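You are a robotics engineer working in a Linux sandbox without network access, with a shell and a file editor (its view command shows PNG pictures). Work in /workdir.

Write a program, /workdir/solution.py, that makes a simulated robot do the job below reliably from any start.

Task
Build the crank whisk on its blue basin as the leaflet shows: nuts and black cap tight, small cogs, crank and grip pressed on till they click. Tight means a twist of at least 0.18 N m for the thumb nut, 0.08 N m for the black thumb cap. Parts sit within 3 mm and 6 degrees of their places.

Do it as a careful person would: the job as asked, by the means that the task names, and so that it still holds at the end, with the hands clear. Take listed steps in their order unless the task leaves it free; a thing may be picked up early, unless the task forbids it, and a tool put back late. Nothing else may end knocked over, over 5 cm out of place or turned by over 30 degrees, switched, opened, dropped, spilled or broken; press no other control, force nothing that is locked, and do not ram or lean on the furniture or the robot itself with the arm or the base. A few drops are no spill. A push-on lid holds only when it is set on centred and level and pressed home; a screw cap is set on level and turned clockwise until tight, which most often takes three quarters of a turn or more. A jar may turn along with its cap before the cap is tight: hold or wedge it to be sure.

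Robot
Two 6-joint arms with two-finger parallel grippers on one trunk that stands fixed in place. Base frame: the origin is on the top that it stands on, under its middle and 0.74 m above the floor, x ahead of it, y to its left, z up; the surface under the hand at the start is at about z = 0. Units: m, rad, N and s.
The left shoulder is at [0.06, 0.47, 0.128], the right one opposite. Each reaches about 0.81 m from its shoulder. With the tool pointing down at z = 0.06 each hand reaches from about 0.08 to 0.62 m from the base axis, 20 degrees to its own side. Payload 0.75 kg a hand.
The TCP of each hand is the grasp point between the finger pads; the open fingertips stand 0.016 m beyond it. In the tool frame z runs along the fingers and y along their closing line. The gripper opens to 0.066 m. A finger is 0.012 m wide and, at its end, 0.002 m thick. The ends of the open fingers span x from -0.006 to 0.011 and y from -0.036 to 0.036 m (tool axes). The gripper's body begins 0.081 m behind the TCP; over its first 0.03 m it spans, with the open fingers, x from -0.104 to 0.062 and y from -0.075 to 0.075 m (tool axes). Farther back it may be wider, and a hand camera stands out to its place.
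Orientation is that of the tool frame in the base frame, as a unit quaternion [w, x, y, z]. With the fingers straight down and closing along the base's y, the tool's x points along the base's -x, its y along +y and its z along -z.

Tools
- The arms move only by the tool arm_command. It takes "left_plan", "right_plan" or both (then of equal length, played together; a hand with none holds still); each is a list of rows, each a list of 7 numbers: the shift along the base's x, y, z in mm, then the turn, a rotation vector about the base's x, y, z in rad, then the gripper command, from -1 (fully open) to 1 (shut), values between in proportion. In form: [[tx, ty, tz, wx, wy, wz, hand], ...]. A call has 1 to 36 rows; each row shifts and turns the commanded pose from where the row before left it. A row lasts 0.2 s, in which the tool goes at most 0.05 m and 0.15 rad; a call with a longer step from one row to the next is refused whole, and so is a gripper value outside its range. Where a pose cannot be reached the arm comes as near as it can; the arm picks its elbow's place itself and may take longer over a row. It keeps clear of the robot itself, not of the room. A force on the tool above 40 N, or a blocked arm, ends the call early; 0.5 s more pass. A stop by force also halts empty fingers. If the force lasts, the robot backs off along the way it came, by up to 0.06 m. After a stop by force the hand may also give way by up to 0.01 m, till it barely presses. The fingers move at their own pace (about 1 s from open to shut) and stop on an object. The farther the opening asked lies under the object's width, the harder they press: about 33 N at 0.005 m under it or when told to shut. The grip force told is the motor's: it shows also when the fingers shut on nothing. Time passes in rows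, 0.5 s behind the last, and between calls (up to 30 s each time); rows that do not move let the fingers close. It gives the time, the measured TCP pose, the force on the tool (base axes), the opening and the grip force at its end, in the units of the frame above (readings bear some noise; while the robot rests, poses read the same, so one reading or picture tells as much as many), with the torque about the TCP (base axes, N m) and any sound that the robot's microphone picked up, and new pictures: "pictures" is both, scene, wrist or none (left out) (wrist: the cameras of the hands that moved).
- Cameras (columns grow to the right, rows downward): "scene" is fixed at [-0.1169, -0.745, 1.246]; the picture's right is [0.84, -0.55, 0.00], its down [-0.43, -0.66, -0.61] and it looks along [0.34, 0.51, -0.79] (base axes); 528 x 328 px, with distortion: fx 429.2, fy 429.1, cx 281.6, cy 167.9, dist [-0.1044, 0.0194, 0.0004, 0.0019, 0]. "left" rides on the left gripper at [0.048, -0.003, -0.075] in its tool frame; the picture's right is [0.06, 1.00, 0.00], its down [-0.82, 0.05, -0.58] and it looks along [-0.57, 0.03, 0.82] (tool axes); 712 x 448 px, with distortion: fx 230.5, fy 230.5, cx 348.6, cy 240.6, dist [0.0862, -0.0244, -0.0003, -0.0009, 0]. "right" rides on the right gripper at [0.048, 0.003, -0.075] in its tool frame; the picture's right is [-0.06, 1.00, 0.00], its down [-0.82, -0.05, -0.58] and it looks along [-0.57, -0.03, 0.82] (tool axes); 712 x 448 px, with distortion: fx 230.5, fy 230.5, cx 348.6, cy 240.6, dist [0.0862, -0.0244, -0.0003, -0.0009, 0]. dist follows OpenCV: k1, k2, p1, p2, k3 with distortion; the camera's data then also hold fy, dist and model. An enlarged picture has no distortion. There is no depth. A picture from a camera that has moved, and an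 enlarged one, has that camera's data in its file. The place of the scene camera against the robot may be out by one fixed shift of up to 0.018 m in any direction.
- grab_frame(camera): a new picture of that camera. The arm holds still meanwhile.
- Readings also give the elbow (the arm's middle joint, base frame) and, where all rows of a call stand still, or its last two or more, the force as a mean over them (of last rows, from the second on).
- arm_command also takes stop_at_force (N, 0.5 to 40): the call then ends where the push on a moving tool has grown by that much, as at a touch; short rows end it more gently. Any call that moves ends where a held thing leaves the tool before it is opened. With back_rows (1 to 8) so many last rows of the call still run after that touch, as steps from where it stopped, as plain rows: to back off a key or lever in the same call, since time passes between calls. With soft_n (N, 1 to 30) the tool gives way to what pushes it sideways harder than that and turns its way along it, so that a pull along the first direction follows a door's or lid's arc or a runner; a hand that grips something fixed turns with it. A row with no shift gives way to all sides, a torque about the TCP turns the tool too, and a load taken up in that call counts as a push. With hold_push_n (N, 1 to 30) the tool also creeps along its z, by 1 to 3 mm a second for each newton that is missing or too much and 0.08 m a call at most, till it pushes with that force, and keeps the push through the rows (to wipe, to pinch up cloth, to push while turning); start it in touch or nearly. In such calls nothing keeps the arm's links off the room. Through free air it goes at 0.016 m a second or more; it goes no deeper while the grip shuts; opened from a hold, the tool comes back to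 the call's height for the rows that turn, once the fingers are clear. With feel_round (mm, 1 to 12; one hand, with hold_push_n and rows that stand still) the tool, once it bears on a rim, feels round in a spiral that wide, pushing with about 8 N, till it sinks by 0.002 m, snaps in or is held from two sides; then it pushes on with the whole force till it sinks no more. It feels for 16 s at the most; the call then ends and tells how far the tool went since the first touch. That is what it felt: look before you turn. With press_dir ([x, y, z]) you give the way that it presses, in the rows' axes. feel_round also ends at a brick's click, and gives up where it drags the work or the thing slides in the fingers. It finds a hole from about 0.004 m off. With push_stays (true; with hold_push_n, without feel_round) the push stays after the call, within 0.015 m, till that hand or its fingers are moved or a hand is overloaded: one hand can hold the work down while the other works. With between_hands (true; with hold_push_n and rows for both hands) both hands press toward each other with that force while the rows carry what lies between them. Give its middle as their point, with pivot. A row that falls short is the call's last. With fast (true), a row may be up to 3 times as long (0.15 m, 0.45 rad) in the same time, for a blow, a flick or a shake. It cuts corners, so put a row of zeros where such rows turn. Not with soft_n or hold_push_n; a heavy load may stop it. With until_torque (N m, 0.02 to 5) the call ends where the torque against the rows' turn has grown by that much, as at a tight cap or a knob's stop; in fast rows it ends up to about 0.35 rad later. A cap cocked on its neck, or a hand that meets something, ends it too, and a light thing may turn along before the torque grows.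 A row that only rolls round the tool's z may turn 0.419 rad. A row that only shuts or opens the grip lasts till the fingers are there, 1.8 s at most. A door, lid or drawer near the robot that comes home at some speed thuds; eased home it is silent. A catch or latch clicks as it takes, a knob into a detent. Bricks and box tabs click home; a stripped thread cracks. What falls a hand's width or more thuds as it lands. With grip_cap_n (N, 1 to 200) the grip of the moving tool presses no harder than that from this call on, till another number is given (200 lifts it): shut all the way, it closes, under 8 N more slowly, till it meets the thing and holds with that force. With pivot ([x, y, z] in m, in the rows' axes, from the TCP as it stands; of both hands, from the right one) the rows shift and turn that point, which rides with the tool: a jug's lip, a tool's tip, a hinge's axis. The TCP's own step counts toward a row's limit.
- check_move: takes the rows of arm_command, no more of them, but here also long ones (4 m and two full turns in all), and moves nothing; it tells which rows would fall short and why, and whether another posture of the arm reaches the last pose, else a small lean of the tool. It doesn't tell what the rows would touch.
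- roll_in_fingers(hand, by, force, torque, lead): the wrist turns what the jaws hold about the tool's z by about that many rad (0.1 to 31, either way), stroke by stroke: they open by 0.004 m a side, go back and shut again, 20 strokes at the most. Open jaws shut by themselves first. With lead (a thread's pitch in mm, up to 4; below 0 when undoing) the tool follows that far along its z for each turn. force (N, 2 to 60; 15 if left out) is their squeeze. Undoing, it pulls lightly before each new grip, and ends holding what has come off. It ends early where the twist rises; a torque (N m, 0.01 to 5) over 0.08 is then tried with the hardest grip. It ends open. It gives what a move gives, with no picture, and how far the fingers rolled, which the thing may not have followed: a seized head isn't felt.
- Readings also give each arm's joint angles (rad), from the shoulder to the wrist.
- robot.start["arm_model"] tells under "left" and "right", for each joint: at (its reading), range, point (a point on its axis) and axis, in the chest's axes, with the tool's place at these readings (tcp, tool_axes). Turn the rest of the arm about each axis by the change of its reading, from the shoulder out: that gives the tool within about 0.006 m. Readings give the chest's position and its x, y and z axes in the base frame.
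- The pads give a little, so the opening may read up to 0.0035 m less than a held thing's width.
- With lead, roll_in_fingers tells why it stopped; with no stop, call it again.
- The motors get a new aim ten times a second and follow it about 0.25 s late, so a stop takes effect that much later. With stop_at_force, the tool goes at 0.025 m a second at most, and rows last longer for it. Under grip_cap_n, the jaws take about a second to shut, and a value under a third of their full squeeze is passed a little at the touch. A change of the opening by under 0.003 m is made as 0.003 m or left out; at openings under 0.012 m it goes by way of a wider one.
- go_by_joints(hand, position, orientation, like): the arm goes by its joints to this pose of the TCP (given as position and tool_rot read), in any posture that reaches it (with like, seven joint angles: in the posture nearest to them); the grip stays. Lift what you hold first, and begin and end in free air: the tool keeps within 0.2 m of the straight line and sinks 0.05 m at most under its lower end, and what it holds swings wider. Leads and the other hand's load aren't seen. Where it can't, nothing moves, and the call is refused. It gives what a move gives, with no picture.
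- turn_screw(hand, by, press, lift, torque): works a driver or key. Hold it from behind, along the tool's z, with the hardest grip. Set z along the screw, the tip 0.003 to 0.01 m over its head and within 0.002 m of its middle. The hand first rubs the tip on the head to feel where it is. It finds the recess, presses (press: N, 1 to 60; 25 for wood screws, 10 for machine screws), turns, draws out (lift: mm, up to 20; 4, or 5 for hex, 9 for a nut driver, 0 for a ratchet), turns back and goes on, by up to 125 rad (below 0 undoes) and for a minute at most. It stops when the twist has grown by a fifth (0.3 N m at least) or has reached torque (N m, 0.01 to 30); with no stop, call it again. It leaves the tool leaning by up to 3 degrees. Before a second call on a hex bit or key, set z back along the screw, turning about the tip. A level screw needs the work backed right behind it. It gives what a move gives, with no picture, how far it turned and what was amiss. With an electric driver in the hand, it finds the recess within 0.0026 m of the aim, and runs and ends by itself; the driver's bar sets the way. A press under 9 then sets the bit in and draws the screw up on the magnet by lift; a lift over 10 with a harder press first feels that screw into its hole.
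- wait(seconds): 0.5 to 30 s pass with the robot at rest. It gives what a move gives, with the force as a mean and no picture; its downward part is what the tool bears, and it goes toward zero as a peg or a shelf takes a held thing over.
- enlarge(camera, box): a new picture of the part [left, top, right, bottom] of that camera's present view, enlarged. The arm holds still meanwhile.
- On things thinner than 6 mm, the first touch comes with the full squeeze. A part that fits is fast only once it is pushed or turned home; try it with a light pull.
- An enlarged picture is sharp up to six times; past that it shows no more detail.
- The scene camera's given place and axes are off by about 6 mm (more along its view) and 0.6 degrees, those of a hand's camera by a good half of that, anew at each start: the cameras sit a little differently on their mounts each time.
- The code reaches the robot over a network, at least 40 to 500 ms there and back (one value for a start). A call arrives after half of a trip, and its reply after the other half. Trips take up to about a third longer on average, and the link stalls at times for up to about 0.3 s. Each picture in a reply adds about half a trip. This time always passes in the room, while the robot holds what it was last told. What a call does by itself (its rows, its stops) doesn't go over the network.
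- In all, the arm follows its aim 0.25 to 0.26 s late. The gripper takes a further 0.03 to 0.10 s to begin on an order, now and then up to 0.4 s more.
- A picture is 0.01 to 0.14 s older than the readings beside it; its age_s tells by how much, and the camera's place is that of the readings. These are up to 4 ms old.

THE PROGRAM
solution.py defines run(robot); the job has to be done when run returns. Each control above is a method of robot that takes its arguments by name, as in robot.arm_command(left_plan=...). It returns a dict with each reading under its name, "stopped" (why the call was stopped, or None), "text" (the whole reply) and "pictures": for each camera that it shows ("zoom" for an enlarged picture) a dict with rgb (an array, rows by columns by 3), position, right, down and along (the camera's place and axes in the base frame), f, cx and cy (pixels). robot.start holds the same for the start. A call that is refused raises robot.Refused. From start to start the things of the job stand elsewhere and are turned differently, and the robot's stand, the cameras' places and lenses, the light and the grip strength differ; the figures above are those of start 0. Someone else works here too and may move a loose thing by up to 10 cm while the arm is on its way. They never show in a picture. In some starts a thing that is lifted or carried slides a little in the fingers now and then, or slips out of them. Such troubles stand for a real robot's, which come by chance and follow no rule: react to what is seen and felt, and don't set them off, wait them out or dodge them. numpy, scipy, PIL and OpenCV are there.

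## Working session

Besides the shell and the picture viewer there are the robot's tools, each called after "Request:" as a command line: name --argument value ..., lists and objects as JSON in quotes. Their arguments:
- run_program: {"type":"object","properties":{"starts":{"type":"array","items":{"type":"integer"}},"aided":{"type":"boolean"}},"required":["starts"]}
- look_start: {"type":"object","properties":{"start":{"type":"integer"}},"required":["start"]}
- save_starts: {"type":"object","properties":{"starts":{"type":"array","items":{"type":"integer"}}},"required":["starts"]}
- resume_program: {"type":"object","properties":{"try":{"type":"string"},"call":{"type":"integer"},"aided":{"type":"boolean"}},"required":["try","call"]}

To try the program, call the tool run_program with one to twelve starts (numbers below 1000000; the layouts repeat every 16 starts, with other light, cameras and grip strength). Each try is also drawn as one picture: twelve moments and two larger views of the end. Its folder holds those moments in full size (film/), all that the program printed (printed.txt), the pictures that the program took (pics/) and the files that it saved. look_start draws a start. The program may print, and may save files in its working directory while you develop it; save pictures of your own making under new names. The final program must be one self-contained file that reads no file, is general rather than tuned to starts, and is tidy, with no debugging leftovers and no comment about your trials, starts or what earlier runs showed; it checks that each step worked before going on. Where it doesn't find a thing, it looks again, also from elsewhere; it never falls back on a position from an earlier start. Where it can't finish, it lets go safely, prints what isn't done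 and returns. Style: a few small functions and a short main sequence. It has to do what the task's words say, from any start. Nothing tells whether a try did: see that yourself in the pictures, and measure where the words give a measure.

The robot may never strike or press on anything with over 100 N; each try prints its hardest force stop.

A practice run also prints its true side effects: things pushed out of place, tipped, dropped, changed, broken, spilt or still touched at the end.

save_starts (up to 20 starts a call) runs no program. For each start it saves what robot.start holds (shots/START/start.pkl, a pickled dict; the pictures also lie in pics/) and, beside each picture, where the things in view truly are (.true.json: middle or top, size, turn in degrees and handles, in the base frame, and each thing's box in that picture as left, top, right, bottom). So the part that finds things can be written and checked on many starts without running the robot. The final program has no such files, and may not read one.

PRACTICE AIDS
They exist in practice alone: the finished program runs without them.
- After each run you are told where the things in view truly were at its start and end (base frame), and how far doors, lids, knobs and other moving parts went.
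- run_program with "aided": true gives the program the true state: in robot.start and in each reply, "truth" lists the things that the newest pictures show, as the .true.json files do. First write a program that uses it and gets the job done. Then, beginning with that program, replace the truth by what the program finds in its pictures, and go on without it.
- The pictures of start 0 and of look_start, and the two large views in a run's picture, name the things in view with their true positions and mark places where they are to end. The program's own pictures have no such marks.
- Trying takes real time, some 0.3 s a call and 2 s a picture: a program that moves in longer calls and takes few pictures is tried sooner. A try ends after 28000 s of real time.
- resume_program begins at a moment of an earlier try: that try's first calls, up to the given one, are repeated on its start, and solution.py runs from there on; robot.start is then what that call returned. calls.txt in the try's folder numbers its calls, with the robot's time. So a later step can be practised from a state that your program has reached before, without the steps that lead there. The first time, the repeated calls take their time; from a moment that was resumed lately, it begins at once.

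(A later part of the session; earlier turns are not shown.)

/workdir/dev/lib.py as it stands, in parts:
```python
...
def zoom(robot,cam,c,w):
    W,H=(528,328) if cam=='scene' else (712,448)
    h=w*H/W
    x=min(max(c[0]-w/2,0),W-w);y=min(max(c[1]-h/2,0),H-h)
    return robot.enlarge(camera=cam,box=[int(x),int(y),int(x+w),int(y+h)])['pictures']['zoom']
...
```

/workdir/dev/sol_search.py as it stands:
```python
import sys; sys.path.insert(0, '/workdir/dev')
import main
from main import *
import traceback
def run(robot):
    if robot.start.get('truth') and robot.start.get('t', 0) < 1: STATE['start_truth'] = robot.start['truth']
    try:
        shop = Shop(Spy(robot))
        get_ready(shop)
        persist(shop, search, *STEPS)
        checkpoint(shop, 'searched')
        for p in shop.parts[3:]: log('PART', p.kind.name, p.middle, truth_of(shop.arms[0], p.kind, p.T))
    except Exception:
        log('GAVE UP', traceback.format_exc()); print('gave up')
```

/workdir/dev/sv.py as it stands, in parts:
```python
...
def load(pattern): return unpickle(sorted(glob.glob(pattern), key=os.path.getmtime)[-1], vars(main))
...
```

Request:
run_program --starts '[310,311,312,313,314,315,316,317,318,319]'

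```text
start 310: the program ran to its end; ended at 2182 s after 1645 calls; force stops 0; side effects: none; picture: runs/044_start310/film.png
truly, at the start (base frame, m): eared whisking basin middle [0.345, 0.0, 0.072], turned -90.0 degrees; whisk bridge middle [0.335, 0.3, 0.061], turned -90.0 degrees; wire beater middle [0.502, 0.123, 0.068], turned 37.0 degrees; wire beater middle [0.417, 0.39, 0.068], turned 62.0 degrees; splash guard middle [0.457, -0.225, 0.027], turned -90.0 degrees; splash guard middle [0.346, -0.253, 0.027], turned -95.0 degrees; drive cog middle [0.403, -0.484, 0.031], turned -39.0 degrees; cog housing middle [0.359, -0.394, 0.026], turned 12.0 degrees; small cog middle [0.232, 0.015, 0.022], turned 140.0 degrees; thumb nut middle [0.192, 0.082, 0.02], turned -151.0 degrees; small cog middle [0.491, -0.378, 0.022], turned -169.0 degrees; thumb nut middle [0.425, 0.21, 0.02], turned -42.0 degrees; crank arm middle [0.2, -0.218, 0.027], turned 135.0 degrees; black thumb cap middle [0.209, 0.429, 0.021], turned -58.0 degrees; crank grip middle [0.293, -0.279, 0.024], turned -20.0 degrees; whisk board middle [0.345, 0.0, 0.016], turned -90.0 degrees
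truly, at the end (base frame, m): eared whisking basin middle [0.346, 0.002, 0.072], turned -91.0 degrees; whisk bridge middle [0.347, 0.002, 0.144], turned -91.0 degrees; wire beater middle [0.346, -0.032, 0.08], turned 17.0 degrees; wire beater middle [0.347, 0.036, 0.08], turned 17.0 degrees; splash guard middle [0.401, 0.001, 0.115], turned -91.0 degrees; splash guard middle [0.291, 0.003, 0.115], turned 88.0 degrees; drive cog middle [0.347, 0.002, 0.143], turned 110.0 degrees; cog housing middle [0.347, 0.003, 0.131], turned -92.0 degrees; small cog middle [0.347, 0.036, 0.128], turned -13.0 degrees; thumb nut middle [0.349, 0.099, 0.125], turned -146.0 degrees; small cog middle [0.346, -0.032, 0.128], turned 13.0 degrees; thumb nut middle [0.344, -0.095, 0.125], turned -84.0 degrees; crank arm middle [0.347, -0.024, 0.172], turned -91.0 degrees; black thumb cap middle [0.347, 0.002, 0.179], turned 151.0 degrees; crank grip middle [0.346, -0.055, 0.185], turned -58.0 degrees
The whisk is built.

start 311: the program ran to its end; ended at 1694 s after 1229 calls; force stops 1, the hardest at 40 N; side effects: none; picture: runs/044_start311/film.png
truly, at the start (base frame, m): eared whisking basin middle [0.345, -0.05, 0.072], turned -90.0 degrees; whisk bridge middle [0.335, 0.25, 0.061], turned -90.0 degrees; wire beater middle [0.478, 0.159, 0.068], turned 37.0 degrees; wire beater middle [0.184, 0.149, 0.068], turned -2.0 degrees; splash guard middle [0.426, -0.304, 0.027], turned -4.0 degrees; splash guard middle [0.24, -0.514, 0.026], turned 25.0 degrees; drive cog middle [0.189, -0.209, 0.038], turned -177.0 degrees; cog housing middle [0.455, -0.44, 0.026], turned -90.0 degrees; small cog middle [0.299, -0.197, 0.022], turned 151.0 degrees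; thumb nut middle [0.519, 0.25, 0.012], turned 104.0 degrees; small cog middle [0.168, -0.317, 0.016], turned -164.0 degrees; thumb nut middle [0.22, 0.367, 0.02], turned -123.0 degrees; crank arm middle [0.303, -0.321, 0.027], turned -65.0 degrees; black thumb cap middle [0.403, 0.328, 0.021], turned -110.0 degrees; crank grip middle [0.312, -0.42, 0.024], turned -62.0 degrees; whisk board middle [0.345, -0.05, 0.016], turned -90.0 degrees
truly, at the end (base frame, m): eared whisking basin middle [0.345, -0.048, 0.072], turned -91.0 degrees; whisk bridge middle [0.345, -0.049, 0.144], turned 90.0 degrees; wire beater middle [0.346, -0.014, 0.08], turned 15.0 degrees; wire beater middle [0.345, -0.083, 0.08], turned -2.0 degrees; splash guard middle [0.4, -0.049, 0.115], turned -90.0 degrees; splash guard middle [0.29, -0.048, 0.115], turned 90.0 degrees; drive cog middle [0.345, -0.049, 0.143], turned 174.0 degrees; cog housing middle [0.345, -0.048, 0.131], turned -90.0 degrees; small cog middle [0.346, -0.014, 0.128], turned -138.0 degrees; thumb nut middle [0.343, -0.145, 0.125], turned 66.0 degrees; small cog middle [0.345, -0.083, 0.128], turned 112.0 degrees; thumb nut middle [0.347, 0.049, 0.125], turned -46.0 degrees; crank arm middle [0.345, -0.075, 0.172], turned -91.0 degrees; black thumb cap middle [0.345, -0.049, 0.179], turned -30.0 degrees; crank grip middle [0.344, -0.105, 0.185], turned -68.0 degrees
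The whisk is built.

start 312: the program ran to its end; ended at 1988 s after 1353 calls; force stops 0; side effects: none; picture: runs/044_start312/film.png
truly, at the start (base frame, m): eared whisking basin middle [0.345, 0.0, 0.072], turned -90.0 degrees; whisk bridge middle [0.335, 0.3, 0.061], turned -90.0 degrees; wire beater middle [0.493, 0.021, 0.068], turned 142.0 degrees; wire beater middle [0.445, 0.377, 0.068], turned -23.0 degrees; splash guard middle [0.464, -0.265, 0.027], turned 80.0 degrees; splash guard middle [0.367, -0.225, 0.027], turned -90.0 degrees; drive cog middle [0.293, -0.158, 0.038], turned -9.0 degrees; cog housing middle [0.462, -0.474, 0.024], turned -85.0 degrees; small cog middle [0.154, -0.219, 0.013], turned 90.0 degrees; thumb nut middle [0.183, 0.371, 0.02], turned -151.0 degrees; small cog middle [0.207, -0.263, 0.022], turned 162.0 degrees; thumb nut middle [0.216, 0.232, 0.02], turned -136.0 degrees; crank arm middle [0.372, -0.413, 0.027], turned -140.0 degrees; black thumb cap middle [0.185, 0.286, 0.021], turned -109.0 degrees; crank grip middle [0.291, -0.433, 0.024], turned -57.0 degrees; whisk board middle [0.345, 0.0, 0.016], turned -90.0 degrees
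truly, at the end (base frame, m): eared whisking basin middle [0.349, -0.001, 0.072], turned -91.0 degrees; whisk bridge middle [0.349, -0.002, 0.144], turned -91.0 degrees; wire beater middle [0.349, 0.033, 0.08], turned 132.0 degrees; wire beater middle [0.348, -0.036, 0.08], turned -73.0 degrees; splash guard middle [0.404, -0.002, 0.115], turned -91.0 degrees; splash guard middle [0.294, 0.001, 0.115], turned 89.0 degrees; drive cog middle [0.349, -0.002, 0.143], turned -42.0 degrees; cog housing middle [0.349, -0.001, 0.131], turned 89.0 degrees; thumb nut middle [0.347, -0.098, 0.125], turned -37.0 degrees; thumb nut middle [0.351, 0.096, 0.125], turned 174.0 degrees; crank arm middle [0.349, -0.028, 0.172], turned -90.0 degrees; black thumb cap middle [0.349, -0.002, 0.179], turned 59.0 degrees; crank grip middle [0.349, -0.058, 0.185], turned -117.0 degrees; whisk leaflet middle [0.625, -0.321, 0.133], turned -91.0 degrees
The whisk is built.

start 313: the program ran to its end; ended at 1715 s after 1420 calls; force stops 0; side effects: none; picture: runs/044_start313/film.png
truly, at the start (base frame, m): eared whisking basin middle [0.347, -0.013, 0.072], turned -90.0 degrees; whisk bridge middle [0.336, 0.286, 0.061], turned -90.0 degrees; wire beater middle [0.48, 0.149, 0.068], turned -43.0 degrees; wire beater middle [0.478, 0.277, 0.068], turned 150.0 degrees; splash guard middle [0.459, -0.238, 0.027], turned -90.0 degrees; splash guard middle [0.375, -0.283, 0.027], turned 101.0 degrees; drive cog middle [0.279, -0.332, 0.038], turned -63.0 degrees; cog housing middle [0.333, -0.445, 0.026], turned 154.0 degrees; small cog middle [0.234, -0.044, 0.022], turned 178.0 degrees; thumb nut middle [0.167, -0.035, 0.013], turned 88.0 degrees; small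 cog middle [0.483, -0.396, 0.022], turned -121.0 degrees; thumb nut middle [0.233, 0.408, 0.02], turned -180.0 degrees; crank arm middle [0.21, -0.239, 0.027], turned 79.0 degrees; black thumb cap middle [0.187, 0.272, 0.021], turned -81.0 degrees; crank grip middle [0.231, -0.157, 0.024], turned -105.0 degrees; whisk board middle [0.347, -0.013, 0.016], turned -90.0 degrees
truly, at the end (base frame, m): eared whisking basin middle [0.348, -0.013, 0.072], turned -89.0 degrees; whisk bridge middle [0.348, -0.013, 0.144], turned 92.0 degrees; wire beater middle [0.348, -0.047, 0.08], turned -73.0 degrees; wire beater middle [0.347, 0.021, 0.08], turned 121.0 degrees; splash guard middle [0.294, -0.014, 0.115], turned 91.0 degrees; splash guard middle [0.403, -0.012, 0.115], turned -89.0 degrees; drive cog middle [0.348, -0.013, 0.143], turned -135.0 degrees; cog housing middle [0.347, -0.012, 0.131], turned 91.0 degrees; small cog middle [0.347, 0.021, 0.128], turned 27.0 degrees; thumb nut middle [0.35, -0.11, 0.125], turned -78.0 degrees; small cog middle [0.348, -0.047, 0.128], turned 68.0 degrees; thumb nut middle [0.346, 0.084, 0.125], turned 148.0 degrees; crank arm middle [0.349, -0.039, 0.172], turned -87.0 degrees; black thumb cap middle [0.348, -0.013, 0.179], turned -179.0 degrees; crank grip middle [0.35, -0.069, 0.185], turned -26.0 degrees
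Mishap: the thumb nut is not where it was.
The whisk is built.

start 314: the program ran to its end; ended at 1769 s after 1395 calls; force stops 0; side effects: none; picture: runs/044_start314/film.png
truly, at the start (base frame, m): eared whisking basin middle [0.345, 0.0, 0.072], turned -90.0 degrees; whisk bridge middle [0.335, 0.3, 0.061], turned -90.0 degrees; wire beater middle [0.488, 0.139, 0.068], turned -26.0 degrees; wire beater middle [0.601, 0.281, 0.022], turned 70.0 degrees; splash guard middle [0.457, -0.225, 0.027], turned -90.0 degrees; splash guard middle [0.367, -0.225, 0.027], turned -90.0 degrees; drive cog middle [0.197, -0.171, 0.038], turned -103.0 degrees; cog housing middle [0.253, -0.241, 0.026], turned -173.0 degrees; small cog middle [0.431, -0.349, 0.022], turned -38.0 degrees; thumb nut middle [0.202, 0.286, 0.02], turned 52.0 degrees; small cog middle [0.22, -0.356, 0.022], turned -128.0 degrees; thumb nut middle [0.189, 0.032, 0.02], turned 76.0 degrees; crank arm middle [0.407, -0.447, 0.027], turned 11.0 degrees; black thumb cap middle [0.234, 0.397, 0.021], turned -172.0 degrees; crank grip middle [0.315, -0.375, 0.024], turned -173.0 degrees; whisk board middle [0.345, 0.0, 0.016], turned -90.0 degrees
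truly, at the end (base frame, m): eared whisking basin middle [0.346, -0.001, 0.072], turned -92.0 degrees; whisk bridge middle [0.345, -0.001, 0.144], turned -92.0 degrees; wire beater middle [0.345, -0.035, 0.08], turned -48.0 degrees; wire beater middle [0.347, 0.033, 0.08], turned 139.0 degrees; splash guard middle [0.401, -0.003, 0.115], turned -91.0 degrees; splash guard middle [0.291, 0.001, 0.115], turned 88.0 degrees; drive cog middle [0.345, -0.001, 0.143], turned -147.0 degrees; cog housing middle [0.345, -0.001, 0.131], turned 88.0 degrees; small cog middle [0.345, -0.035, 0.128], turned -116.0 degrees; thumb nut middle [0.343, -0.098, 0.125], turned -159.0 degrees; thumb nut middle [0.349, 0.096, 0.125], turned 16.0 degrees; crank arm middle [0.345, -0.026, 0.172], turned -90.0 degrees; black thumb cap middle [0.345, -0.001, 0.179], turned 13.0 degrees; crank grip middle [0.345, -0.057, 0.185], turned -100.0 degrees
Mishap: the crank is not where it was.
The whisk is built.

start 315: the program ran to its end; ended at 1741 s after 1457 calls; force stops 0; side effects: none; picture: runs/044_start315/film.png
truly, at the start (base frame, m): eared whisking basin middle [0.345, 0.0, 0.072], turned -90.0 degrees; whisk bridge middle [0.335, 0.3, 0.061], turned -90.0 degrees; wire beater middle [0.508, 0.133, 0.068], turned 120.0 degrees; wire beater middle [0.419, 0.278, 0.068], turned -122.0 degrees; splash guard middle [0.457, -0.225, 0.027], turned -90.0 degrees; splash guard middle [0.367, -0.225, 0.027], turned -90.0 degrees; drive cog middle [0.239, -0.16, 0.038], turned 132.0 degrees; cog housing middle [0.303, -0.39, 0.026], turned 68.0 degrees; small cog middle [0.239, -0.015, 0.022], turned -180.0 degrees; thumb nut middle [0.223, 0.077,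 0.02], turned 79.0 degrees; small cog middle [0.191, -0.024, 0.022], turned 15.0 degrees; thumb nut middle [0.193, 0.188, 0.02], turned 57.0 degrees; crank arm middle [0.183, -0.24, 0.027], turned -97.0 degrees; black thumb cap middle [0.314, 0.158, 0.021], turned -67.0 degrees; crank grip middle [0.397, -0.415, 0.025], turned 21.0 degrees; whisk board middle [0.345, 0.0, 0.016], turned -90.0 degrees
truly, at the end (base frame, m): eared whisking basin middle [0.348, 0.0, 0.072], turned -87.0 degrees; whisk bridge middle [0.349, 0.001, 0.144], turned -88.0 degrees; wire beater middle [0.349, -0.034, 0.08], turned 109.0 degrees; wire beater middle [0.346, 0.034, 0.08], turned -147.0 degrees; splash guard middle [0.295, -0.002, 0.115], turned 93.0 degrees; splash guard middle [0.403, 0.003, 0.115], turned -87.0 degrees; drive cog middle [0.348, 0.001, 0.143], turned 178.0 degrees; cog housing middle [0.349, 0.0, 0.131], turned -87.0 degrees; small cog middle [0.349, -0.034, 0.128], turned -36.0 degrees; thumb nut middle [0.352, -0.097, 0.125], turned -81.0 degrees; thumb nut middle [0.343, 0.097, 0.125], turned 56.0 degrees; crank arm middle [0.35, -0.025, 0.172], turned -86.0 degrees; black thumb cap middle [0.349, 0.001, 0.179], turned -43.0 degrees; crank grip middle [0.352, -0.055, 0.185], turned -48.0 degrees
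Mishap: the small cog is not where it was.
The whisk is built.

start 316: the program ran to its end; ended at 1708 s after 1137 calls; force stops 0; side effects: none; picture: runs/044_start316/film.png
truly, at the start (base frame, m): eared whisking basin middle [0.345, -0.05, 0.072], turned -90.0 degrees; whisk bridge middle [0.335, 0.25, 0.061], turned -90.0 degrees; wire beater middle [0.44, 0.15, 0.068], turned -90.0 degrees; wire beater middle [0.26, 0.144, 0.068], turned -97.0 degrees; splash guard middle [0.457, -0.275, 0.027], turned -90.0 degrees; splash guard middle [0.367, -0.275, 0.027], turned -90.0 degrees; drive cog middle [0.301, -0.352, 0.038], turned -5.0 degrees; cog housing middle [0.311, -0.497, 0.026], turned 158.0 degrees; small cog middle [0.217, -0.093, 0.022], turned -50.0 degrees; thumb nut middle [0.154, -0.003, 0.013], turned -80.0 degrees; small cog middle [0.218, -0.292, 0.022], turned -55.0 degrees; thumb nut middle [0.452, 0.263, 0.02], turned -16.0 degrees; crank arm middle [0.322, -0.408, 0.027], turned -177.0 degrees; black thumb cap middle [0.256, 0.356, 0.021], turned 65.0 degrees; crank grip middle [0.17, -0.206, 0.019], turned 167.0 degrees; whisk leaflet middle [0.63, -0.336, 0.133], turned -89.0 degrees
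truly, at the end (base frame, m): eared whisking basin middle [0.345, -0.051, 0.072], turned -92.0 degrees; whisk bridge middle [0.345, -0.052, 0.144], turned 88.0 degrees; wire beater middle [0.346, -0.018, 0.08], turned -121.0 degrees; wire beater middle [0.343, -0.086, 0.08], turned -95.0 degrees; splash guard middle [0.457, -0.275, 0.027], turned -90.0 degrees; splash guard middle [0.367, -0.275, 0.027], turned -90.0 degrees; drive cog middle [0.345, -0.052, 0.143], turned -49.0 degrees; cog housing middle [0.345, -0.052, 0.131], turned 88.0 degrees; thumb nut middle [0.342, -0.148, 0.125], turned -114.0 degrees; thumb nut middle [0.348, 0.045, 0.125], turned -135.0 degrees; crank arm middle [0.342, -0.077, 0.172], turned -98.0 degrees; black thumb cap middle [0.256, 0.356, 0.021], turned 65.0 degrees
Mishap: the grip is not where it was.
Mishap: the grip cannot be taken as it lies.
Mishap: the grip cannot be taken as it lies.
Mishap: the grip cannot be taken as it lies.
Mishap: the grip cannot be taken as it lies.
Mishap: the grip cannot be taken as it lies.
Mishap: the grip cannot be taken as it lies.
Mishap: the grip cannot be taken as it lies.
Stopped: the grip cannot be taken as it lies. Not done: grip, thumb cap, guard, guard

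start 317: the program ran to its end; ended at 1469 s after 1215 calls; force stops 0; side effects: none; picture: runs/044_start317/film.png
truly, at the start (base frame, m): eared whisking basin middle [0.345, -0.05, 0.072], turned -90.0 degrees; whisk bridge middle [0.335, 0.25, 0.061], turned -90.0 degrees; wire beater middle [0.48, 0.033, 0.068], turned -112.0 degrees; wire beater middle [0.458, 0.205, 0.068], turned -79.0 degrees; splash guard middle [0.457, -0.275, 0.027], turned -90.0 degrees; splash guard middle [0.367, -0.275, 0.027], turned -90.0 degrees; drive cog middle [0.199, -0.289, 0.038], turned -93.0 degrees; cog housing middle [0.448, -0.402, 0.026], turned 169.0 degrees; small cog middle [0.254, -0.524, 0.01], turned 171.0 degrees; thumb nut middle [0.196, 0.151, 0.02], turned 33.0 degrees; small cog middle [0.184, -0.1, 0.022], turned -22.0 degrees; thumb nut middle [0.202, 0.242, 0.02], turned -172.0 degrees; crank arm middle [0.347, -0.488, 0.027], turned 6.0 degrees; black thumb cap middle [0.216, -0.05, 0.021], turned -88.0 degrees; crank grip middle [0.516, -0.562, 0.012], turned -96.0 degrees; whisk board middle [0.345, -0.05, 0.016], turned -90.0 degrees
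truly, at the end (base frame, m): eared whisking basin middle [0.348, -0.049, 0.072], turned -90.0 degrees; whisk bridge middle [0.348, -0.05, 0.144], turned 90.0 degrees; wire beater middle [0.347, -0.083, 0.08], turned -136.0 degrees; wire beater middle [0.347, -0.015, 0.08], turned -104.0 degrees; splash guard middle [0.292, -0.048, 0.115], turned 90.0 degrees; splash guard middle [0.403, -0.05, 0.115], turned -91.0 degrees; drive cog middle [0.348, -0.05, 0.143], turned 142.0 degrees; cog housing middle [0.348, -0.049, 0.131], turned -90.0 degrees; thumb nut middle [0.347, 0.048, 0.125], turned 17.0 degrees; small cog middle [0.347, -0.015, 0.128], turned -137.0 degrees; thumb nut middle [0.348, -0.146, 0.125], turned -35.0 degrees; crank arm middle [0.348, -0.076, 0.172], turned -89.0 degrees; black thumb cap middle [0.348, -0.05, 0.179], turned -89.0 degrees; crank grip middle [0.349, -0.106, 0.185], turned 25.0 degrees; whisk leaflet middle [0.629, -0.324, 0.133], turned -89.0 degrees
The whisk is built.

start 318: the program ran to its end; ended at 2012 s after 1495 calls; force stops 0; side effects: none; picture: runs/044_start318/film.png
truly, at the start (base frame, m): eared whisking basin middle [0.344, -0.004, 0.072], turned -90.0 degrees; whisk bridge middle [0.333, 0.296, 0.061], turned -90.0 degrees; wire beater middle [0.611, 0.027, 0.022], turned 92.0 degrees; wire beater middle [0.422, 0.273, 0.068], turned 87.0 degrees; splash guard middle [0.456, -0.229, 0.027], turned -90.0 degrees; splash guard middle [0.366, -0.229, 0.027], turned -90.0 degrees; drive cog middle [0.183, -0.098, 0.038], turned 104.0 degrees; cog housing middle [0.444, -0.417, 0.026], turned -76.0 degrees; small cog middle [0.151, 0.149, 0.012], turned -73.0 degrees; thumb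 nut middle [0.163, 0.337, 0.013], turned 77.0 degrees; small cog middle [0.216, -0.482, 0.013], turned 0.0 degrees; thumb nut middle [0.186, 0.213, 0.02], turned -126.0 degrees; crank arm middle [0.218, -0.341, 0.027], turned -137.0 degrees; black thumb cap middle [0.265, 0.137, 0.021], turned 172.0 degrees; crank grip middle [0.339, -0.362, 0.024], turned 142.0 degrees; whisk board middle [0.344, -0.004, 0.016], turned -90.0 degrees
truly, at the end (base frame, m): eared whisking basin middle [0.344, -0.002, 0.072], turned -91.0 degrees; whisk bridge middle [0.345, -0.003, 0.144], turned -91.0 degrees; wire beater middle [0.345, 0.032, 0.08], turned 119.0 degrees; wire beater middle [0.344, -0.036, 0.08], turned 61.0 degrees; splash guard middle [0.399, -0.003, 0.115], turned -91.0 degrees; splash guard middle [0.29, -0.002, 0.115], turned 88.0 degrees; drive cog middle [0.345, -0.003, 0.143], turned 70.0 degrees; cog housing middle [0.345, -0.002, 0.131], turned 88.0 degrees; thumb nut middle [0.342, -0.099, 0.125], turned -82.0 degrees; thumb nut middle [0.346, 0.095, 0.125], turned -172.0 degrees; crank arm middle [0.343, -0.029, 0.172], turned -95.0 degrees; black thumb cap middle [0.345, -0.003, 0.179], turned -159.0 degrees; crank grip middle [0.341, -0.059, 0.185], turned -174.0 degrees
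Mishap: the thumb nut lies otherwise than it seemed.
Mishap: the thumb nut lies otherwise than it seemed.
Mishap: the drive cog is not where it was.
Mishap: the whisk is not where it was.
The whisk is built.

start 319: the program ran to its end; ended at 1775 s after 1510 calls; force stops 0; side effects: none; picture: runs/044_start319/film.png
truly, at the start (base frame, m): eared whisking basin middle [0.34, -0.004, 0.072], turned -91.0 degrees; whisk bridge middle [0.334, 0.296, 0.061], turned -91.0 degrees; wire beater middle [0.5, 0.142, 0.068], turned -58.0 degrees; wire beater middle [0.468, 0.267, 0.068], turned 88.0 degrees; splash guard middle [0.449, -0.23, 0.027], turned -91.0 degrees; splash guard middle [0.359, -0.229, 0.027], turned -91.0 degrees; drive cog middle [0.28, -0.353, 0.038], turned -134.0 degrees; cog housing middle [0.418, -0.378, 0.026], turned 34.0 degrees; small cog middle [0.184, -0.249, 0.022], turned 179.0 degrees; thumb nut middle [0.429, 0.361, 0.02], turned 44.0 degrees; small cog middle [0.163, -0.081, 0.016], turned -50.0 degrees; thumb nut middle [0.198, 0.08, 0.02], turned 173.0 degrees; crank arm middle [0.282, -0.186, 0.027], turned -52.0 degrees; black thumb cap middle [0.247, 0.409, 0.021], turned -49.0 degrees; crank grip middle [0.382, -0.54, 0.012], turned 118.0 degrees; whisk board middle [0.34, -0.004, 0.016], turned -91.0 degrees
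truly, at the end (base frame, m): eared whisking basin middle [0.34, -0.002, 0.072], turned -91.0 degrees; whisk bridge middle [0.339, -0.002, 0.144], turned -91.0 degrees; wire beater middle [0.339, -0.036, 0.08], turned -91.0 degrees; wire beater middle [0.34, 0.032, 0.08], turned 41.0 degrees; splash guard middle [0.394, -0.004, 0.115], turned -91.0 degrees; splash guard middle [0.285, -0.002, 0.115], turned 89.0 degrees; drive cog middle [0.339, -0.002, 0.143], turned 132.0 degrees; cog housing middle [0.34, -0.002, 0.131], turned 89.0 degrees; thumb nut middle [0.338, -0.099, 0.125], turned 140.0 degrees; thumb nut middle [0.341, 0.095, 0.125], turned 108.0 degrees; crank arm middle [0.339, -0.028, 0.172], turned -90.0 degrees; black thumb cap middle [0.339, -0.002, 0.179], turned 54.0 degrees; crank grip middle [0.339, -0.058, 0.185], turned -170.0 degrees
The whisk is built.
```

```bash
cd /workdir; python - <<'EOF'
import glob, cv2, numpy as np, json, os
fs = sorted(glob.glob('/workdir/runs/044_start316/pics/*zoom.png'), key=lambda f:int(os.path.basename(f).split('_')[0]))
print(len(fs))
fs = fs[-48:]
ims=[]
for f in fs:
    im = cv2.resize(cv2.imread(f), (214,135))
    j = json.load(open(f.replace('png','json')))
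    cv2.putText(im, os.path.basename(f).split('_')[0]+' %.0f,%.0f'%tuple(np.array(j['position'][:2])*1000), (2,12), 0, .42, (0,255,255), 1)
    ims.append(im)
while len(ims)%8: ims.append(ims[0]*0)
cv2.imwrite('/tmp/m.png', np.vstack([np.hstack(ims[i:i+8]) for i in range(0,len(ims),8)]))
EOF
```

```text
260
```

View /tmp/m.png

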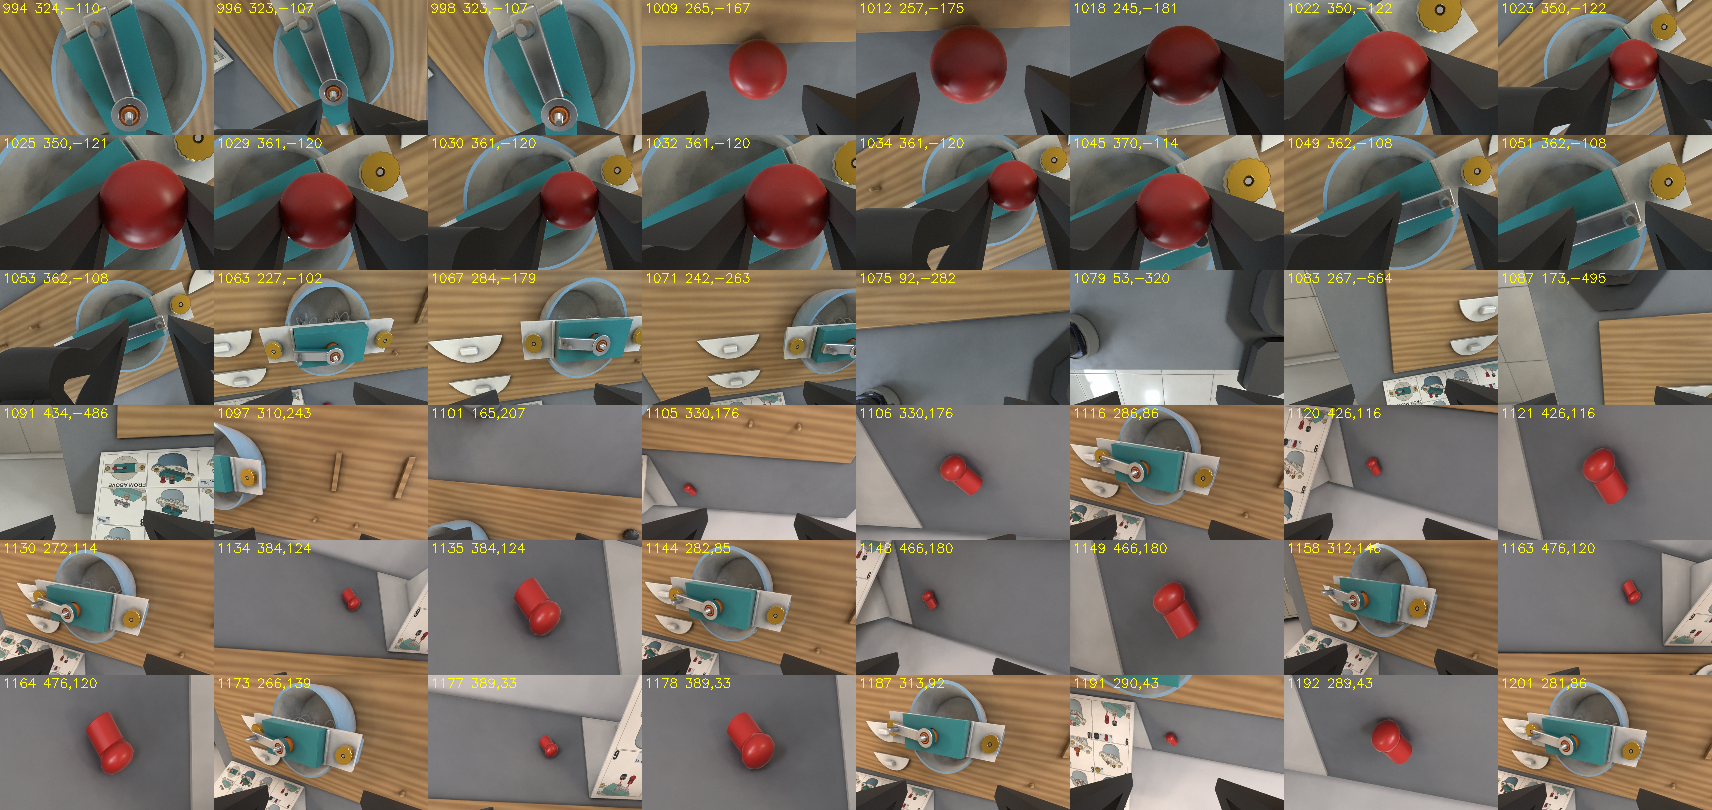

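```bash
cd /workdir; python - <<'EOF'
import cv2, numpy as np
ims=[]
for n in (1023,1025,1030,1032,1034,1045,1049,1051,1053):
    im=cv2.resize(cv2.imread(f'/workdir/runs/044_start316/pics/{n}_zoom.png'),(570,358)); cv2.putText(im,str(n),(4,20),0,.7,(0,255,255),2); ims.append(im)
cv2.imwrite('/tmp/m.png', np.vstack([np.hstack(ims[i:i+3]) for i in range(0,9,3)]))
EOF
for f in runs/03[7-8]*/log.txt runs/040*/log.txt; do awk '/INSTALL grip/{p=1} /CK (set|done) grip/{p=0} p' $f | grep "  on \|see crank\|seated" | tail -3 | cut -c1-170; echo; done | head -90
```

```text
  see crank 0.64 at [  1.52   1.87 159.56] moved [-0.69  0.06 -0.64 -0.1  -0.02  0.02] | err [-1.01  0.07  2.25] tilt 0.5/0 yaw -89.0
  on [ 0.37  0.29  3.51 -2.83  1.22  0.35]
  seated [-0.07 -2.84  2.16  0.45  0.54 -0.73] basin [1.77 3.16 1.84]

  see crank 0.64 at [  2.12 -10.6  159.19] moved [-0.36  0.5   0.1  -0.05 -0.03  0.11] | err [1.03 0.7  2.01] tilt 0.1/0 yaw -88.0
  on [-0.4  -0.39  3.42 -1.56  2.1  -0.05]
  seated [ 0.06 -2.01  2.61  0.07 -0.02  0.74] basin [  2.59 -10.65   2.54]


  see crank 0.47 at [ -1.37   0.18 159.25] moved [-0.44  0.31  0.12  0.15 -0.92  9.97] | err [-0.38 -0.29  1.95] tilt 0.6/0 yaw -81.0
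  on [ 0.79  0.54  4.05 -0.64  1.55 -0.38]
  seated [ 0.38 -1.61  2.63  0.44 -0.14 -1.37] basin [-1.52  1.37 -0.1 ]

  see crank 0.57 at [  4.61  -2.43 157.47] moved [ 0.35  0.68 -0.69  0.02  0.01 -0.18] | err [ 1.43 -0.98  0.42] tilt 0.4/0 yaw -96.0
  on [ 1.59 -0.64  8.31 -5.09  2.83 -0.69]
  seated [-0.15 -0.74  1.82  0.59  0.2  -0.17] basin [ 3.65 -3.13 -5.24]


  on [ 4.05  0.69  2.97 -6.01 -2.62 -0.29]
  seated [ 0.37 -3.3   2.45  0.38 -0.05 -4.41] basin [-3.35  0.31  2.13]
  seated [-0.03 -1.94  2.75  0.03  0.81 -5.53] basin [-2.53 -0.64  1.93]

  see crank 0.61 at [  0.94  -0.78 159.6 ] moved [-0.29 -0.02 -0.29 -0.1   0.05  0.13] | err [-0.64 -0.55  2.33] tilt 0.4/0 yaw -91.0
  on [ 0.36  0.57  1.53 -0.24  0.98  0.29]
  seated [-0.23 -1.61  3.17  0.48  0.59  0.1 ] basin [ 1.28 -0.27 -1.02]

  see crank 0.91 at [  1.7    2.05 159.65] moved [-0.54 -0.41  0.14 -0.06 -0.21  0.03] | err [0.89 0.34 2.48] tilt 0.3/0 yaw -89.0
  on [-1.94 -0.63  4.59 -0.24  1.49  0.24]
  seated [-0.04 -1.93  4.56  0.03  0.01  1.61] basin [1.41 1.91 0.49]

  see crank 0.74 at [  0.29   0.11 159.32] moved [-0.3  -0.48  0.   -0.11 -0.02 -0.06] | err [-0.52  0.35  2.08] tilt 0.3/0 yaw -90.0
  on [ 3.17  0.81  2.3  -1.9   1.   -0.26]
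  seated [-0.03 -1.52  2.25  0.7   0.37 -2.39] basin [ 1.22  0.2  -3.11]


  on [ 2.32 -0.15  5.93 -1.77  1.67  0.06]
  seated [ 0.09 -3.85  2.74  0.25 -0.23 -3.03] basin [ 3.16  0.09 -3.43]
  seated [-0.04 -2.59  3.52  0.11  0.17 -2.57] basin [ 4.25 -0.53 -2.92]

  see crank 0.65 at [  1.96  11.78 158.77] moved [ 0.03  0.    0.01 -0.08  0.04  0.03] | err [-0.01  0.07  1.44] tilt 0.4/0 yaw -86.0
  on [ 1.05  0.72  2.82 -1.99  0.87  0.3 ]
  seated [ 0.04 -1.84  2.71  0.61  0.43 -0.34] basin [ 3.02 12.2   4.35]

  see crank 0.69 at [  1.49  -0.14 159.79] moved [-0.44  0.25  0.29 -0.34 -0.11  0.08] | err [1.71 0.2  2.7 ] tilt 0.3/0 yaw -91.0
  on [ 3.3   0.04  2.19 -1.59  1.17 -0.58]
  seated [ 0.1  -2.37  2.31  0.27 -0.09 -3.24] basin [ 1.51  0.02 -0.4 ]

  see crank 0.65 at [ -0.94   0.39 159.31] moved [-0.43 -0.05  0.42 -0.08  0.07 -0.01] | err [-0.38 -0.42  1.95] tilt 0.6/0 yaw -89.0
  on [ 0.7   0.17  2.25 -2.    0.72  0.57]
  seated [-0.07 -2.77  2.06  0.52  0.51 -0.14] basin [-0.62  1.46  1.44]

  see crank 0.67 at [  2.19  -0.37 159.22] moved [-0.42 -0.03 -0.35  0.05  0.02  0.09] | err [-0.71 -0.18  1.88] tilt 0.6/0 yaw -90.0
  on [-1.1  -0.91  2.57 -0.4   0.39  0.02]
  seated [-0.12 -2.87  3.01  0.39  0.28  0.95] basin [1.96 1.11 0.68]

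  see crank 0.67 at [ -3.11   0.08 159.1 ] moved [-0.43 -0.43  0.05 -0.23 -0.21 -0.24] | err [0.09 0.34 1.86] tilt 0.5/0 yaw -92.0
  on [-2.16  0.52  3.12 -2.33  2.67 -0.05]
  seated [-0.28 -1.84  2.61  0.93  0.29  3.3 ] basin [-1.94  0.59 -0.81]

  see crank 0.7 at [ -1.56   1.24 159.1 ] moved [-0.21  0.47 -0.01  0.42 -0.08 -0.2 ] | err [0.54 0.52 1.87] tilt 0.2/0 yaw -87.0
  on [-0.17 -0.07  2.49 -3.66 -1.21  0.05]
  seated [ 0.07 -2.43  2.66  0.24  0.16  0.  ] basin [-1.81  1.87  3.22]

  see crank 0.75 at [  1.95  -0.91 159.24] moved [-0.44 -0.37  1.19  0.15  0.39  0.23] | err [0.9  0.4  2.11] tilt 0.1/0 yaw -90.0
  on [ 1.72 -0.42  2.41 -3.66  2.01  0.11]
  seated [ 0.2  -2.64  2.3   0.18 -0.15 -2.77] basin [ 0.97 -0.33  0.28]

  see crank 0.59 at [  2.55   0.37 157.65] moved [-0.06  0.55 -0.21 -0.09 -0.08  0.03] | err [1.89 0.71 0.56] tilt 0.4/0 yaw -88.0
  on [ 3.29 -0.85  3.35 -0.64  4.15 -0.2 ]
  seated [ 0.25 -1.94  2.01  0.07 -0.22 -3.95] basin [ 1.83 -0.27  0.91]

  see crank 0.67 at [ -1.05  -3.37 158.64] moved [ 0.13 -0.15 -0.31 -0.04 -0.22 -0.12] | err [-0.94  0.84  1.36] tilt 0.7/0 yaw -90.0
  on [ 0.68  0.33  3.02 -1.06  0.95  0.02]
  seated [-0.01 -0.86  2.78  0.24  0.09 -0.43] basin [-0.62 -2.56 -1.6 ]

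  see crank 0.49 at [ -0.25   2.24 158.17] moved [-0.4   0.01 -0.3   0.04 -0.03  0.11] | err [-0.19  1.51  0.95] tilt 0.2/0 yaw -92.0
  on [-0.85 -0.08  5.99 -1.06  0.65 -0.19]
  seated [-0.15 -3.13  1.85  0.25  0.03  0.41] basin [-0.43  2.29 -2.18]

  see crank 0.67 at [ -1.92  -3.47 159.35] moved [ 0.09 -0.04 -0.25  0.05 -0.21 -0.11] | err [-0.19  0.83  2.04] tilt 0.7/0 yaw -95.0
  on [-0.09  0.99  2.38 -1.22 -0.86  0.12]
  seated [-0.35 -2.05  2.2   0.85  0.27  1.17] basin [-1.16 -3.14 -5.41]

  see crank 0.64 at [  4.45  -5.09 159.12] moved [-0.01  0.02  0.19 -0.22  0.2  -0.11] | err [-0.1   0.31  1.91] tilt 0.2/0 yaw -96.0
  on [-0.34 -0.1   1.97 -0.87  1.39  0.3 ]
  seated [-0.26 -1.34  2.33  0.61  0.21  1.01] basin [ 4.7  -4.85 -6.5 ]
```

View /tmp/m.png

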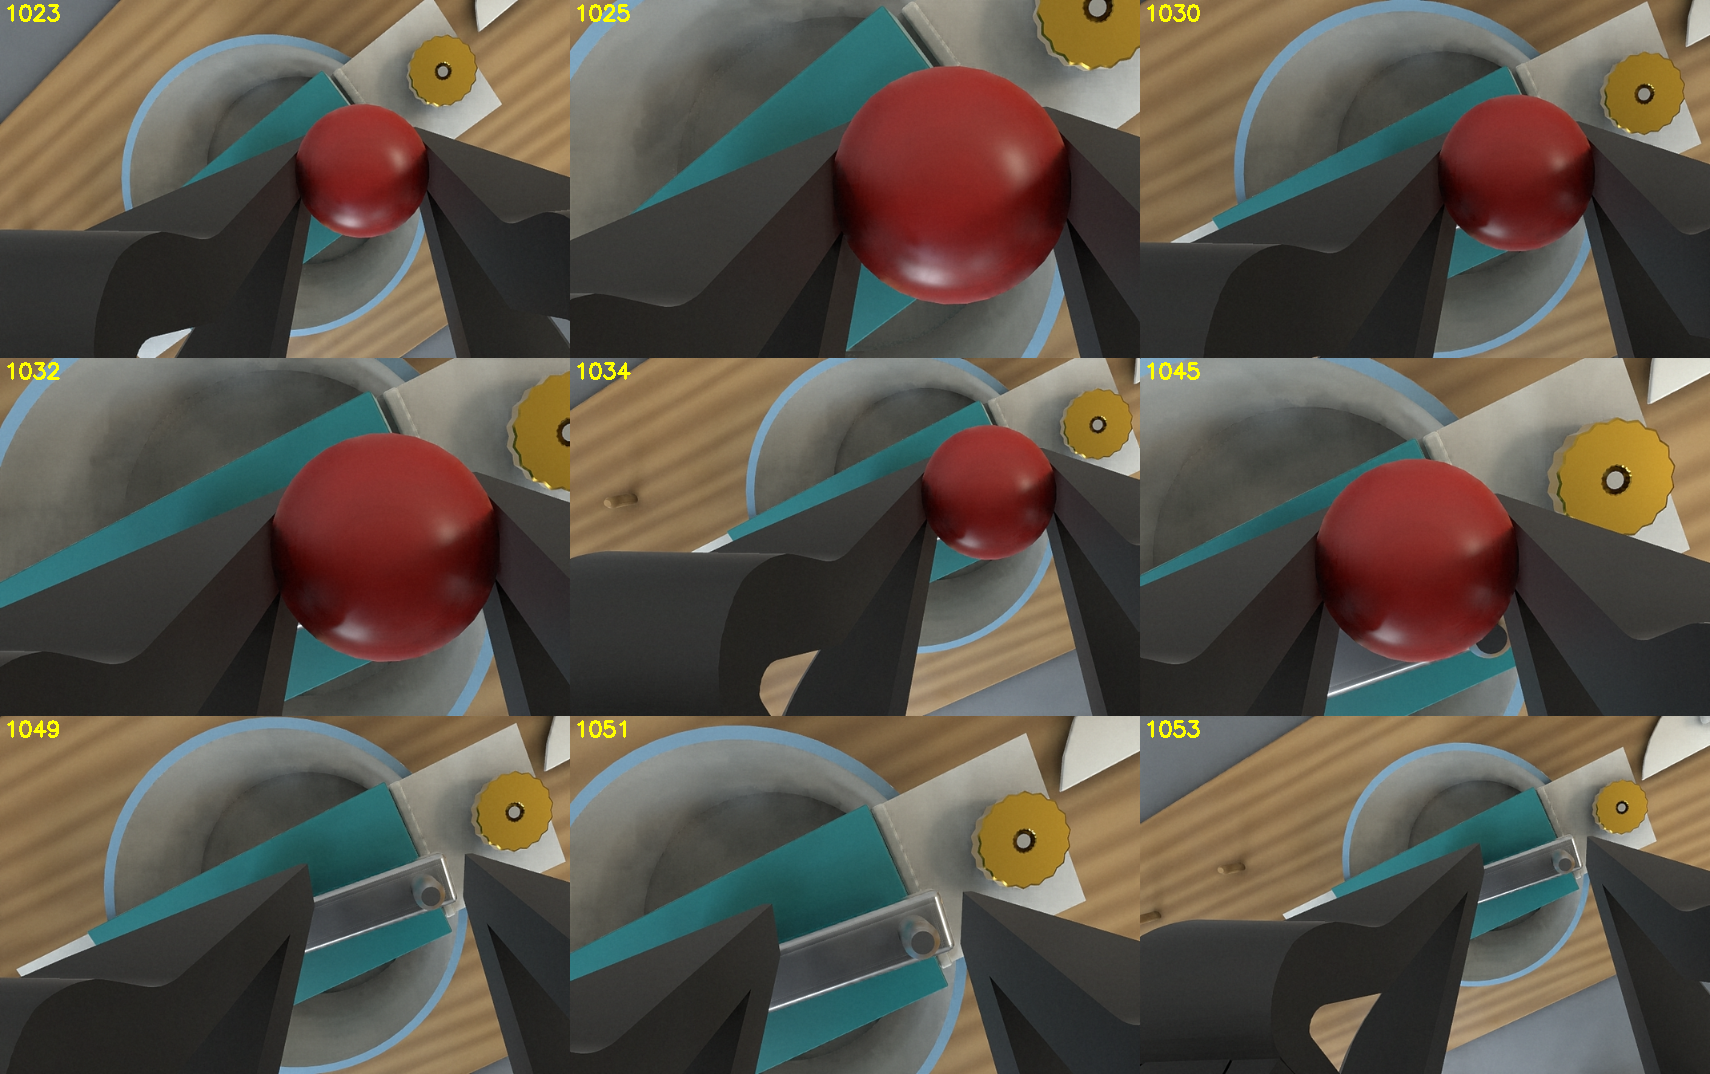

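```bash
cd /workdir; sed -n '/^class View/,$p' dev/core.py
```

```text
class View:
    """A picture without distortion, and the pose of its camera."""
    def __init__(self, rgb, f, centre, T, screens=()):
        self.rgb, self.f, self.centre, self.T, self.screens = rgb, f, np.array(centre), T, list(screens)
        log = np.log(rgb.astype(np.float32) + 12)
        mix = np.float32([[.33, .34, .33], [1, -1, 0], [.4, .4, -.8]])
        self.levels, self.grain = pyramid(cv2.transform(log, mix)), None

    def pixels(self, P):
        C = apply(inv(self.T), P)
        return C[..., :2] / np.maximum(C[..., 2:], 1) * self.f + self.centre

    def inside(self, uv, margin=3):
        return ((uv > margin) & (uv < np.array(self.rgb.shape[1::-1]) - margin)).all(-1)

    def ground(self, uv, z):
        """Where the rays through these pixels come down to the height z."""
        rays = np.concatenate([(uv - self.centre) / self.f, np.ones_like(uv[..., :1])], -1) @ self.T[:3, :3].T
        return self.T[:3, 3] + rays * ((z - self.T[2, 3]) / np.minimum(rays[..., 2], -.01))[..., None]

    def covered(self, things, margin):
        """Mask of the pixels within a margin of these (shape, pose)."""
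        mask = np.zeros(self.rgb.shape[:2], np.uint8)
        for shape, T in things:
            for face in np.int32(self.pixels(apply(T, shape.faces.reshape(-1, 3)))).reshape(-1, 4, 2):
                cv2.fillConvexPoly(mask, face, 1)
        return cv2.dilate(mask, disc(margin)) > 0

    def edges(self, shape, T, most=400):
        """Points and directions of the edges of the shape at T that show in this picture."""
        eye = apply(inv(T), self.T[:3, 3])
        k = shape.outline(eye)
        k = k[self.inside(self.pixels(apply(T, shape.points[k])))]
        length = np.cumsum(norm(np.cross(shape.along[k], unit(shape.points[k] - eye)), axis=1))
        k = k[np.diff(np.floor(length / max(1, len(k) / most / 2)), prepend=0) > 0]
        k = k[~shape.hides(eye, shape.points[k])]
        for other, at in self.screens:
            k = k[~other.hides(apply(inv(at), self.T[:3, 3]), apply(inv(at) @ T, shape.points[k]))]
        self.last_k = k  # DEV
        return apply(T, shape.points[k]), shape.along[k] @ T[:3, :3].T

    def match(self, P, D, level):
        """How well each set of edge points P with directions D lies along the picture's edges."""
        if P.shape[-2] < 10:
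            return np.full(P.shape[:-2], -1.)
        if not self.grain:
            gx, gy = (cv2.Sobel(self.levels[0], -1, *d, scale=.25) for d in ((1, 0), (0, 1)))
            xx, yy, xy = (gx * gx).sum(2), (gy * gy).sum(2), (gx * gy).sum(2)
            self.grain = pyramid(np.dstack([yy - xx, -2 * xy]) / (xx + yy + .12 ** 2)[..., None])
        uv = self.pixels(P)
        u, v = np.moveaxis(unit(self.pixels(P + .1 * D) - uv), -1, 0)
        g = cv2.remap(self.grain[level], np.float32(uv / 2 ** level), None, cv2.INTER_LINEAR)
        return (g[..., 0] * (u * u - v * v) + g[..., 1] * 2 * u * v).mean(-1)

    def profile(self, P, D, level, reach):
        """Where edges lie across the model's edges, and how these offsets follow a shift of P.

        Gives offsets (pixels of that level), their strengths and the gradient of the offset."""
        uv, scale = self.pixels(P), 2 ** level
        along = unit(self.pixels(P + .1 * D) - uv)
        across = along[:, ::-1] * [1, -1]
        steps = np.arange(-reach - 2, reach + 3)
        line = uv[:, None] / scale + steps[:, None] * across[:, None]
        colour = sum(cv2.remap(self.levels[level], np.float32(line + t * along[:, None]), None,
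                               cv2.INTER_LINEAR, borderMode=cv2.BORDER_REPLICATE) for t in (-3, -1.5, 0, 1.5, 3)) / 5
        g = norm(colour[:, 2:] - colour[:, :-2], axis=2)
        before, here, after = g[:, :-2], g[:, 1:-1], g[:, 2:]
        peak = (here > before) & (here >= after)
        offsets = steps[2:-2] + peak * .5 * (after - before) / np.maximum(2 * here - before - after, 1e-6)
        strength = peak * here ** 2 / (here ** 2 + .08 ** 2)
        shift = np.stack([((self.pixels(P + .01 * e) - uv) * across).sum(1) for e in np.eye(3)], 1) * 100 / scale
        return offsets, strength, shift

def fit(shape, T, views, reach, prior=None, rounds=2):
    """Pose of the shape near T whose edges lie on those in the views.

    reach: how far off (mm) the edges may be at first. prior(T): residuals that the pose has to keep small.
    Gives the pose, the share of the edges found, and the information matrix of the pose."""
    scale = [v.f / norm(T[:3, 3] - v.T[:3, 3]) for v in views]
    top = max(0, min(4, int(np.ceil(np.log2(reach * max(scale) / 7)))))
    score, H = 0, np.zeros((6, 6))
    for level in [*range(top, 0, -1), *[0] * rounds]:
        rows = []
        for v, s in zip(views, scale):
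            P, D = v.edges(shape, T)
            if len(P):
                offsets, strength, shift = v.profile(P, D, max(0, level - int(np.log2(max(scale) / s))), 7)
                rows.append((offsets, strength, np.c_[shift, np.cross(P - T[:3, 3], shift)]))
        if not rows:
            return T, 0, H
        offsets, strength, J = map(np.concatenate, zip(*rows))
        r0, Jp = np.zeros(0), np.zeros((0, 6))
        if prior:
            r0 = prior(T)
            Jp = np.stack([(prior(nudge(T, e * 1e-4)) - r0) * 1e4 for e in np.eye(6)], 1)
        step = np.zeros(6)
        for width in (4, 3, 2.2, 1.6, 1.2, 1) if level == top else (2.5, 1.8, 1.3, 1, 1):
            for _ in range(2):
                w = strength * np.exp(-.5 * ((offsets - (J @ step)[:, None]) / width) ** 2)
                total = w.sum(1)
                target, trust = (w * offsets).sum(1) / (total + 1e-9), total / (total + .25) / 12
                H = J.T @ (J * trust[:, None])
                damp = np.diag([1e-3] * 3 + [3] * 3)
                step = np.linalg.solve(H + Jp.T @ Jp + damp, J.T @ (trust * target) - Jp.T @ r0)
        T, score = nudge(T, step), w.max(1).mean()
    return T, score, H
```

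```bash
cd /workdir; cp dev/sol_search.py solution.py
```

```text
(no output)
```

Request:
run_program --starts '[316]' --aided true

```text
start 316: the program ran to its end; ended at 263 s after 178 calls; force stops 0; side effects: none; picture: runs/045_start316/film.png
truly, at the start (base frame, m): eared whisking basin middle [0.345, -0.05, 0.072], turned -90.0 degrees; whisk bridge middle [0.335, 0.25, 0.061], turned -90.0 degrees; wire beater middle [0.44, 0.15, 0.068], turned -90.0 degrees; wire beater middle [0.26, 0.144, 0.068], turned -97.0 degrees; splash guard middle [0.457, -0.275, 0.027], turned -90.0 degrees; splash guard middle [0.367, -0.275, 0.027], turned -90.0 degrees; drive cog middle [0.301, -0.352, 0.038], turned -5.0 degrees; cog housing middle [0.311, -0.497, 0.026], turned 158.0 degrees; small cog middle [0.217, -0.093, 0.022], turned -50.0 degrees; thumb nut middle [0.154, -0.003, 0.013], turned -80.0 degrees; small cog middle [0.218, -0.292, 0.022], turned -55.0 degrees; thumb nut middle [0.452, 0.263, 0.02], turned -16.0 degrees; crank arm middle [0.322, -0.408, 0.027], turned -177.0 degrees; black thumb cap middle [0.256, 0.356, 0.021], turned 65.0 degrees; crank grip middle [0.17, -0.206, 0.019], turned 167.0 degrees; whisk leaflet middle [0.63, -0.336, 0.133], turned -89.0 degrees
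truly, at the end (base frame, m): eared whisking basin middle [0.345, -0.05, 0.072], turned -90.0 degrees; whisk bridge middle [0.335, 0.25, 0.061], turned -90.0 degrees; wire beater middle [0.44, 0.15, 0.068], turned -90.0 degrees; wire beater middle [0.26, 0.144, 0.068], turned -97.0 degrees; splash guard middle [0.457, -0.275, 0.027], turned -90.0 degrees; splash guard middle [0.367, -0.275, 0.027], turned -90.0 degrees; drive cog middle [0.301, -0.352, 0.038], turned -5.0 degrees; cog housing middle [0.311, -0.497, 0.026], turned 158.0 degrees; small cog middle [0.217, -0.093, 0.022], turned -50.0 degrees; thumb nut middle [0.154, -0.003, 0.013], turned -80.0 degrees; small cog middle [0.218, -0.292, 0.022], turned -55.0 degrees; thumb nut middle [0.452, 0.263, 0.02], turned -16.0 degrees; crank arm middle [0.322, -0.408, 0.027], turned -177.0 degrees; black thumb cap middle [0.256, 0.356, 0.021], turned 65.0 degrees; crank grip middle [0.17, -0.206, 0.019], turned 167.0 degrees
```

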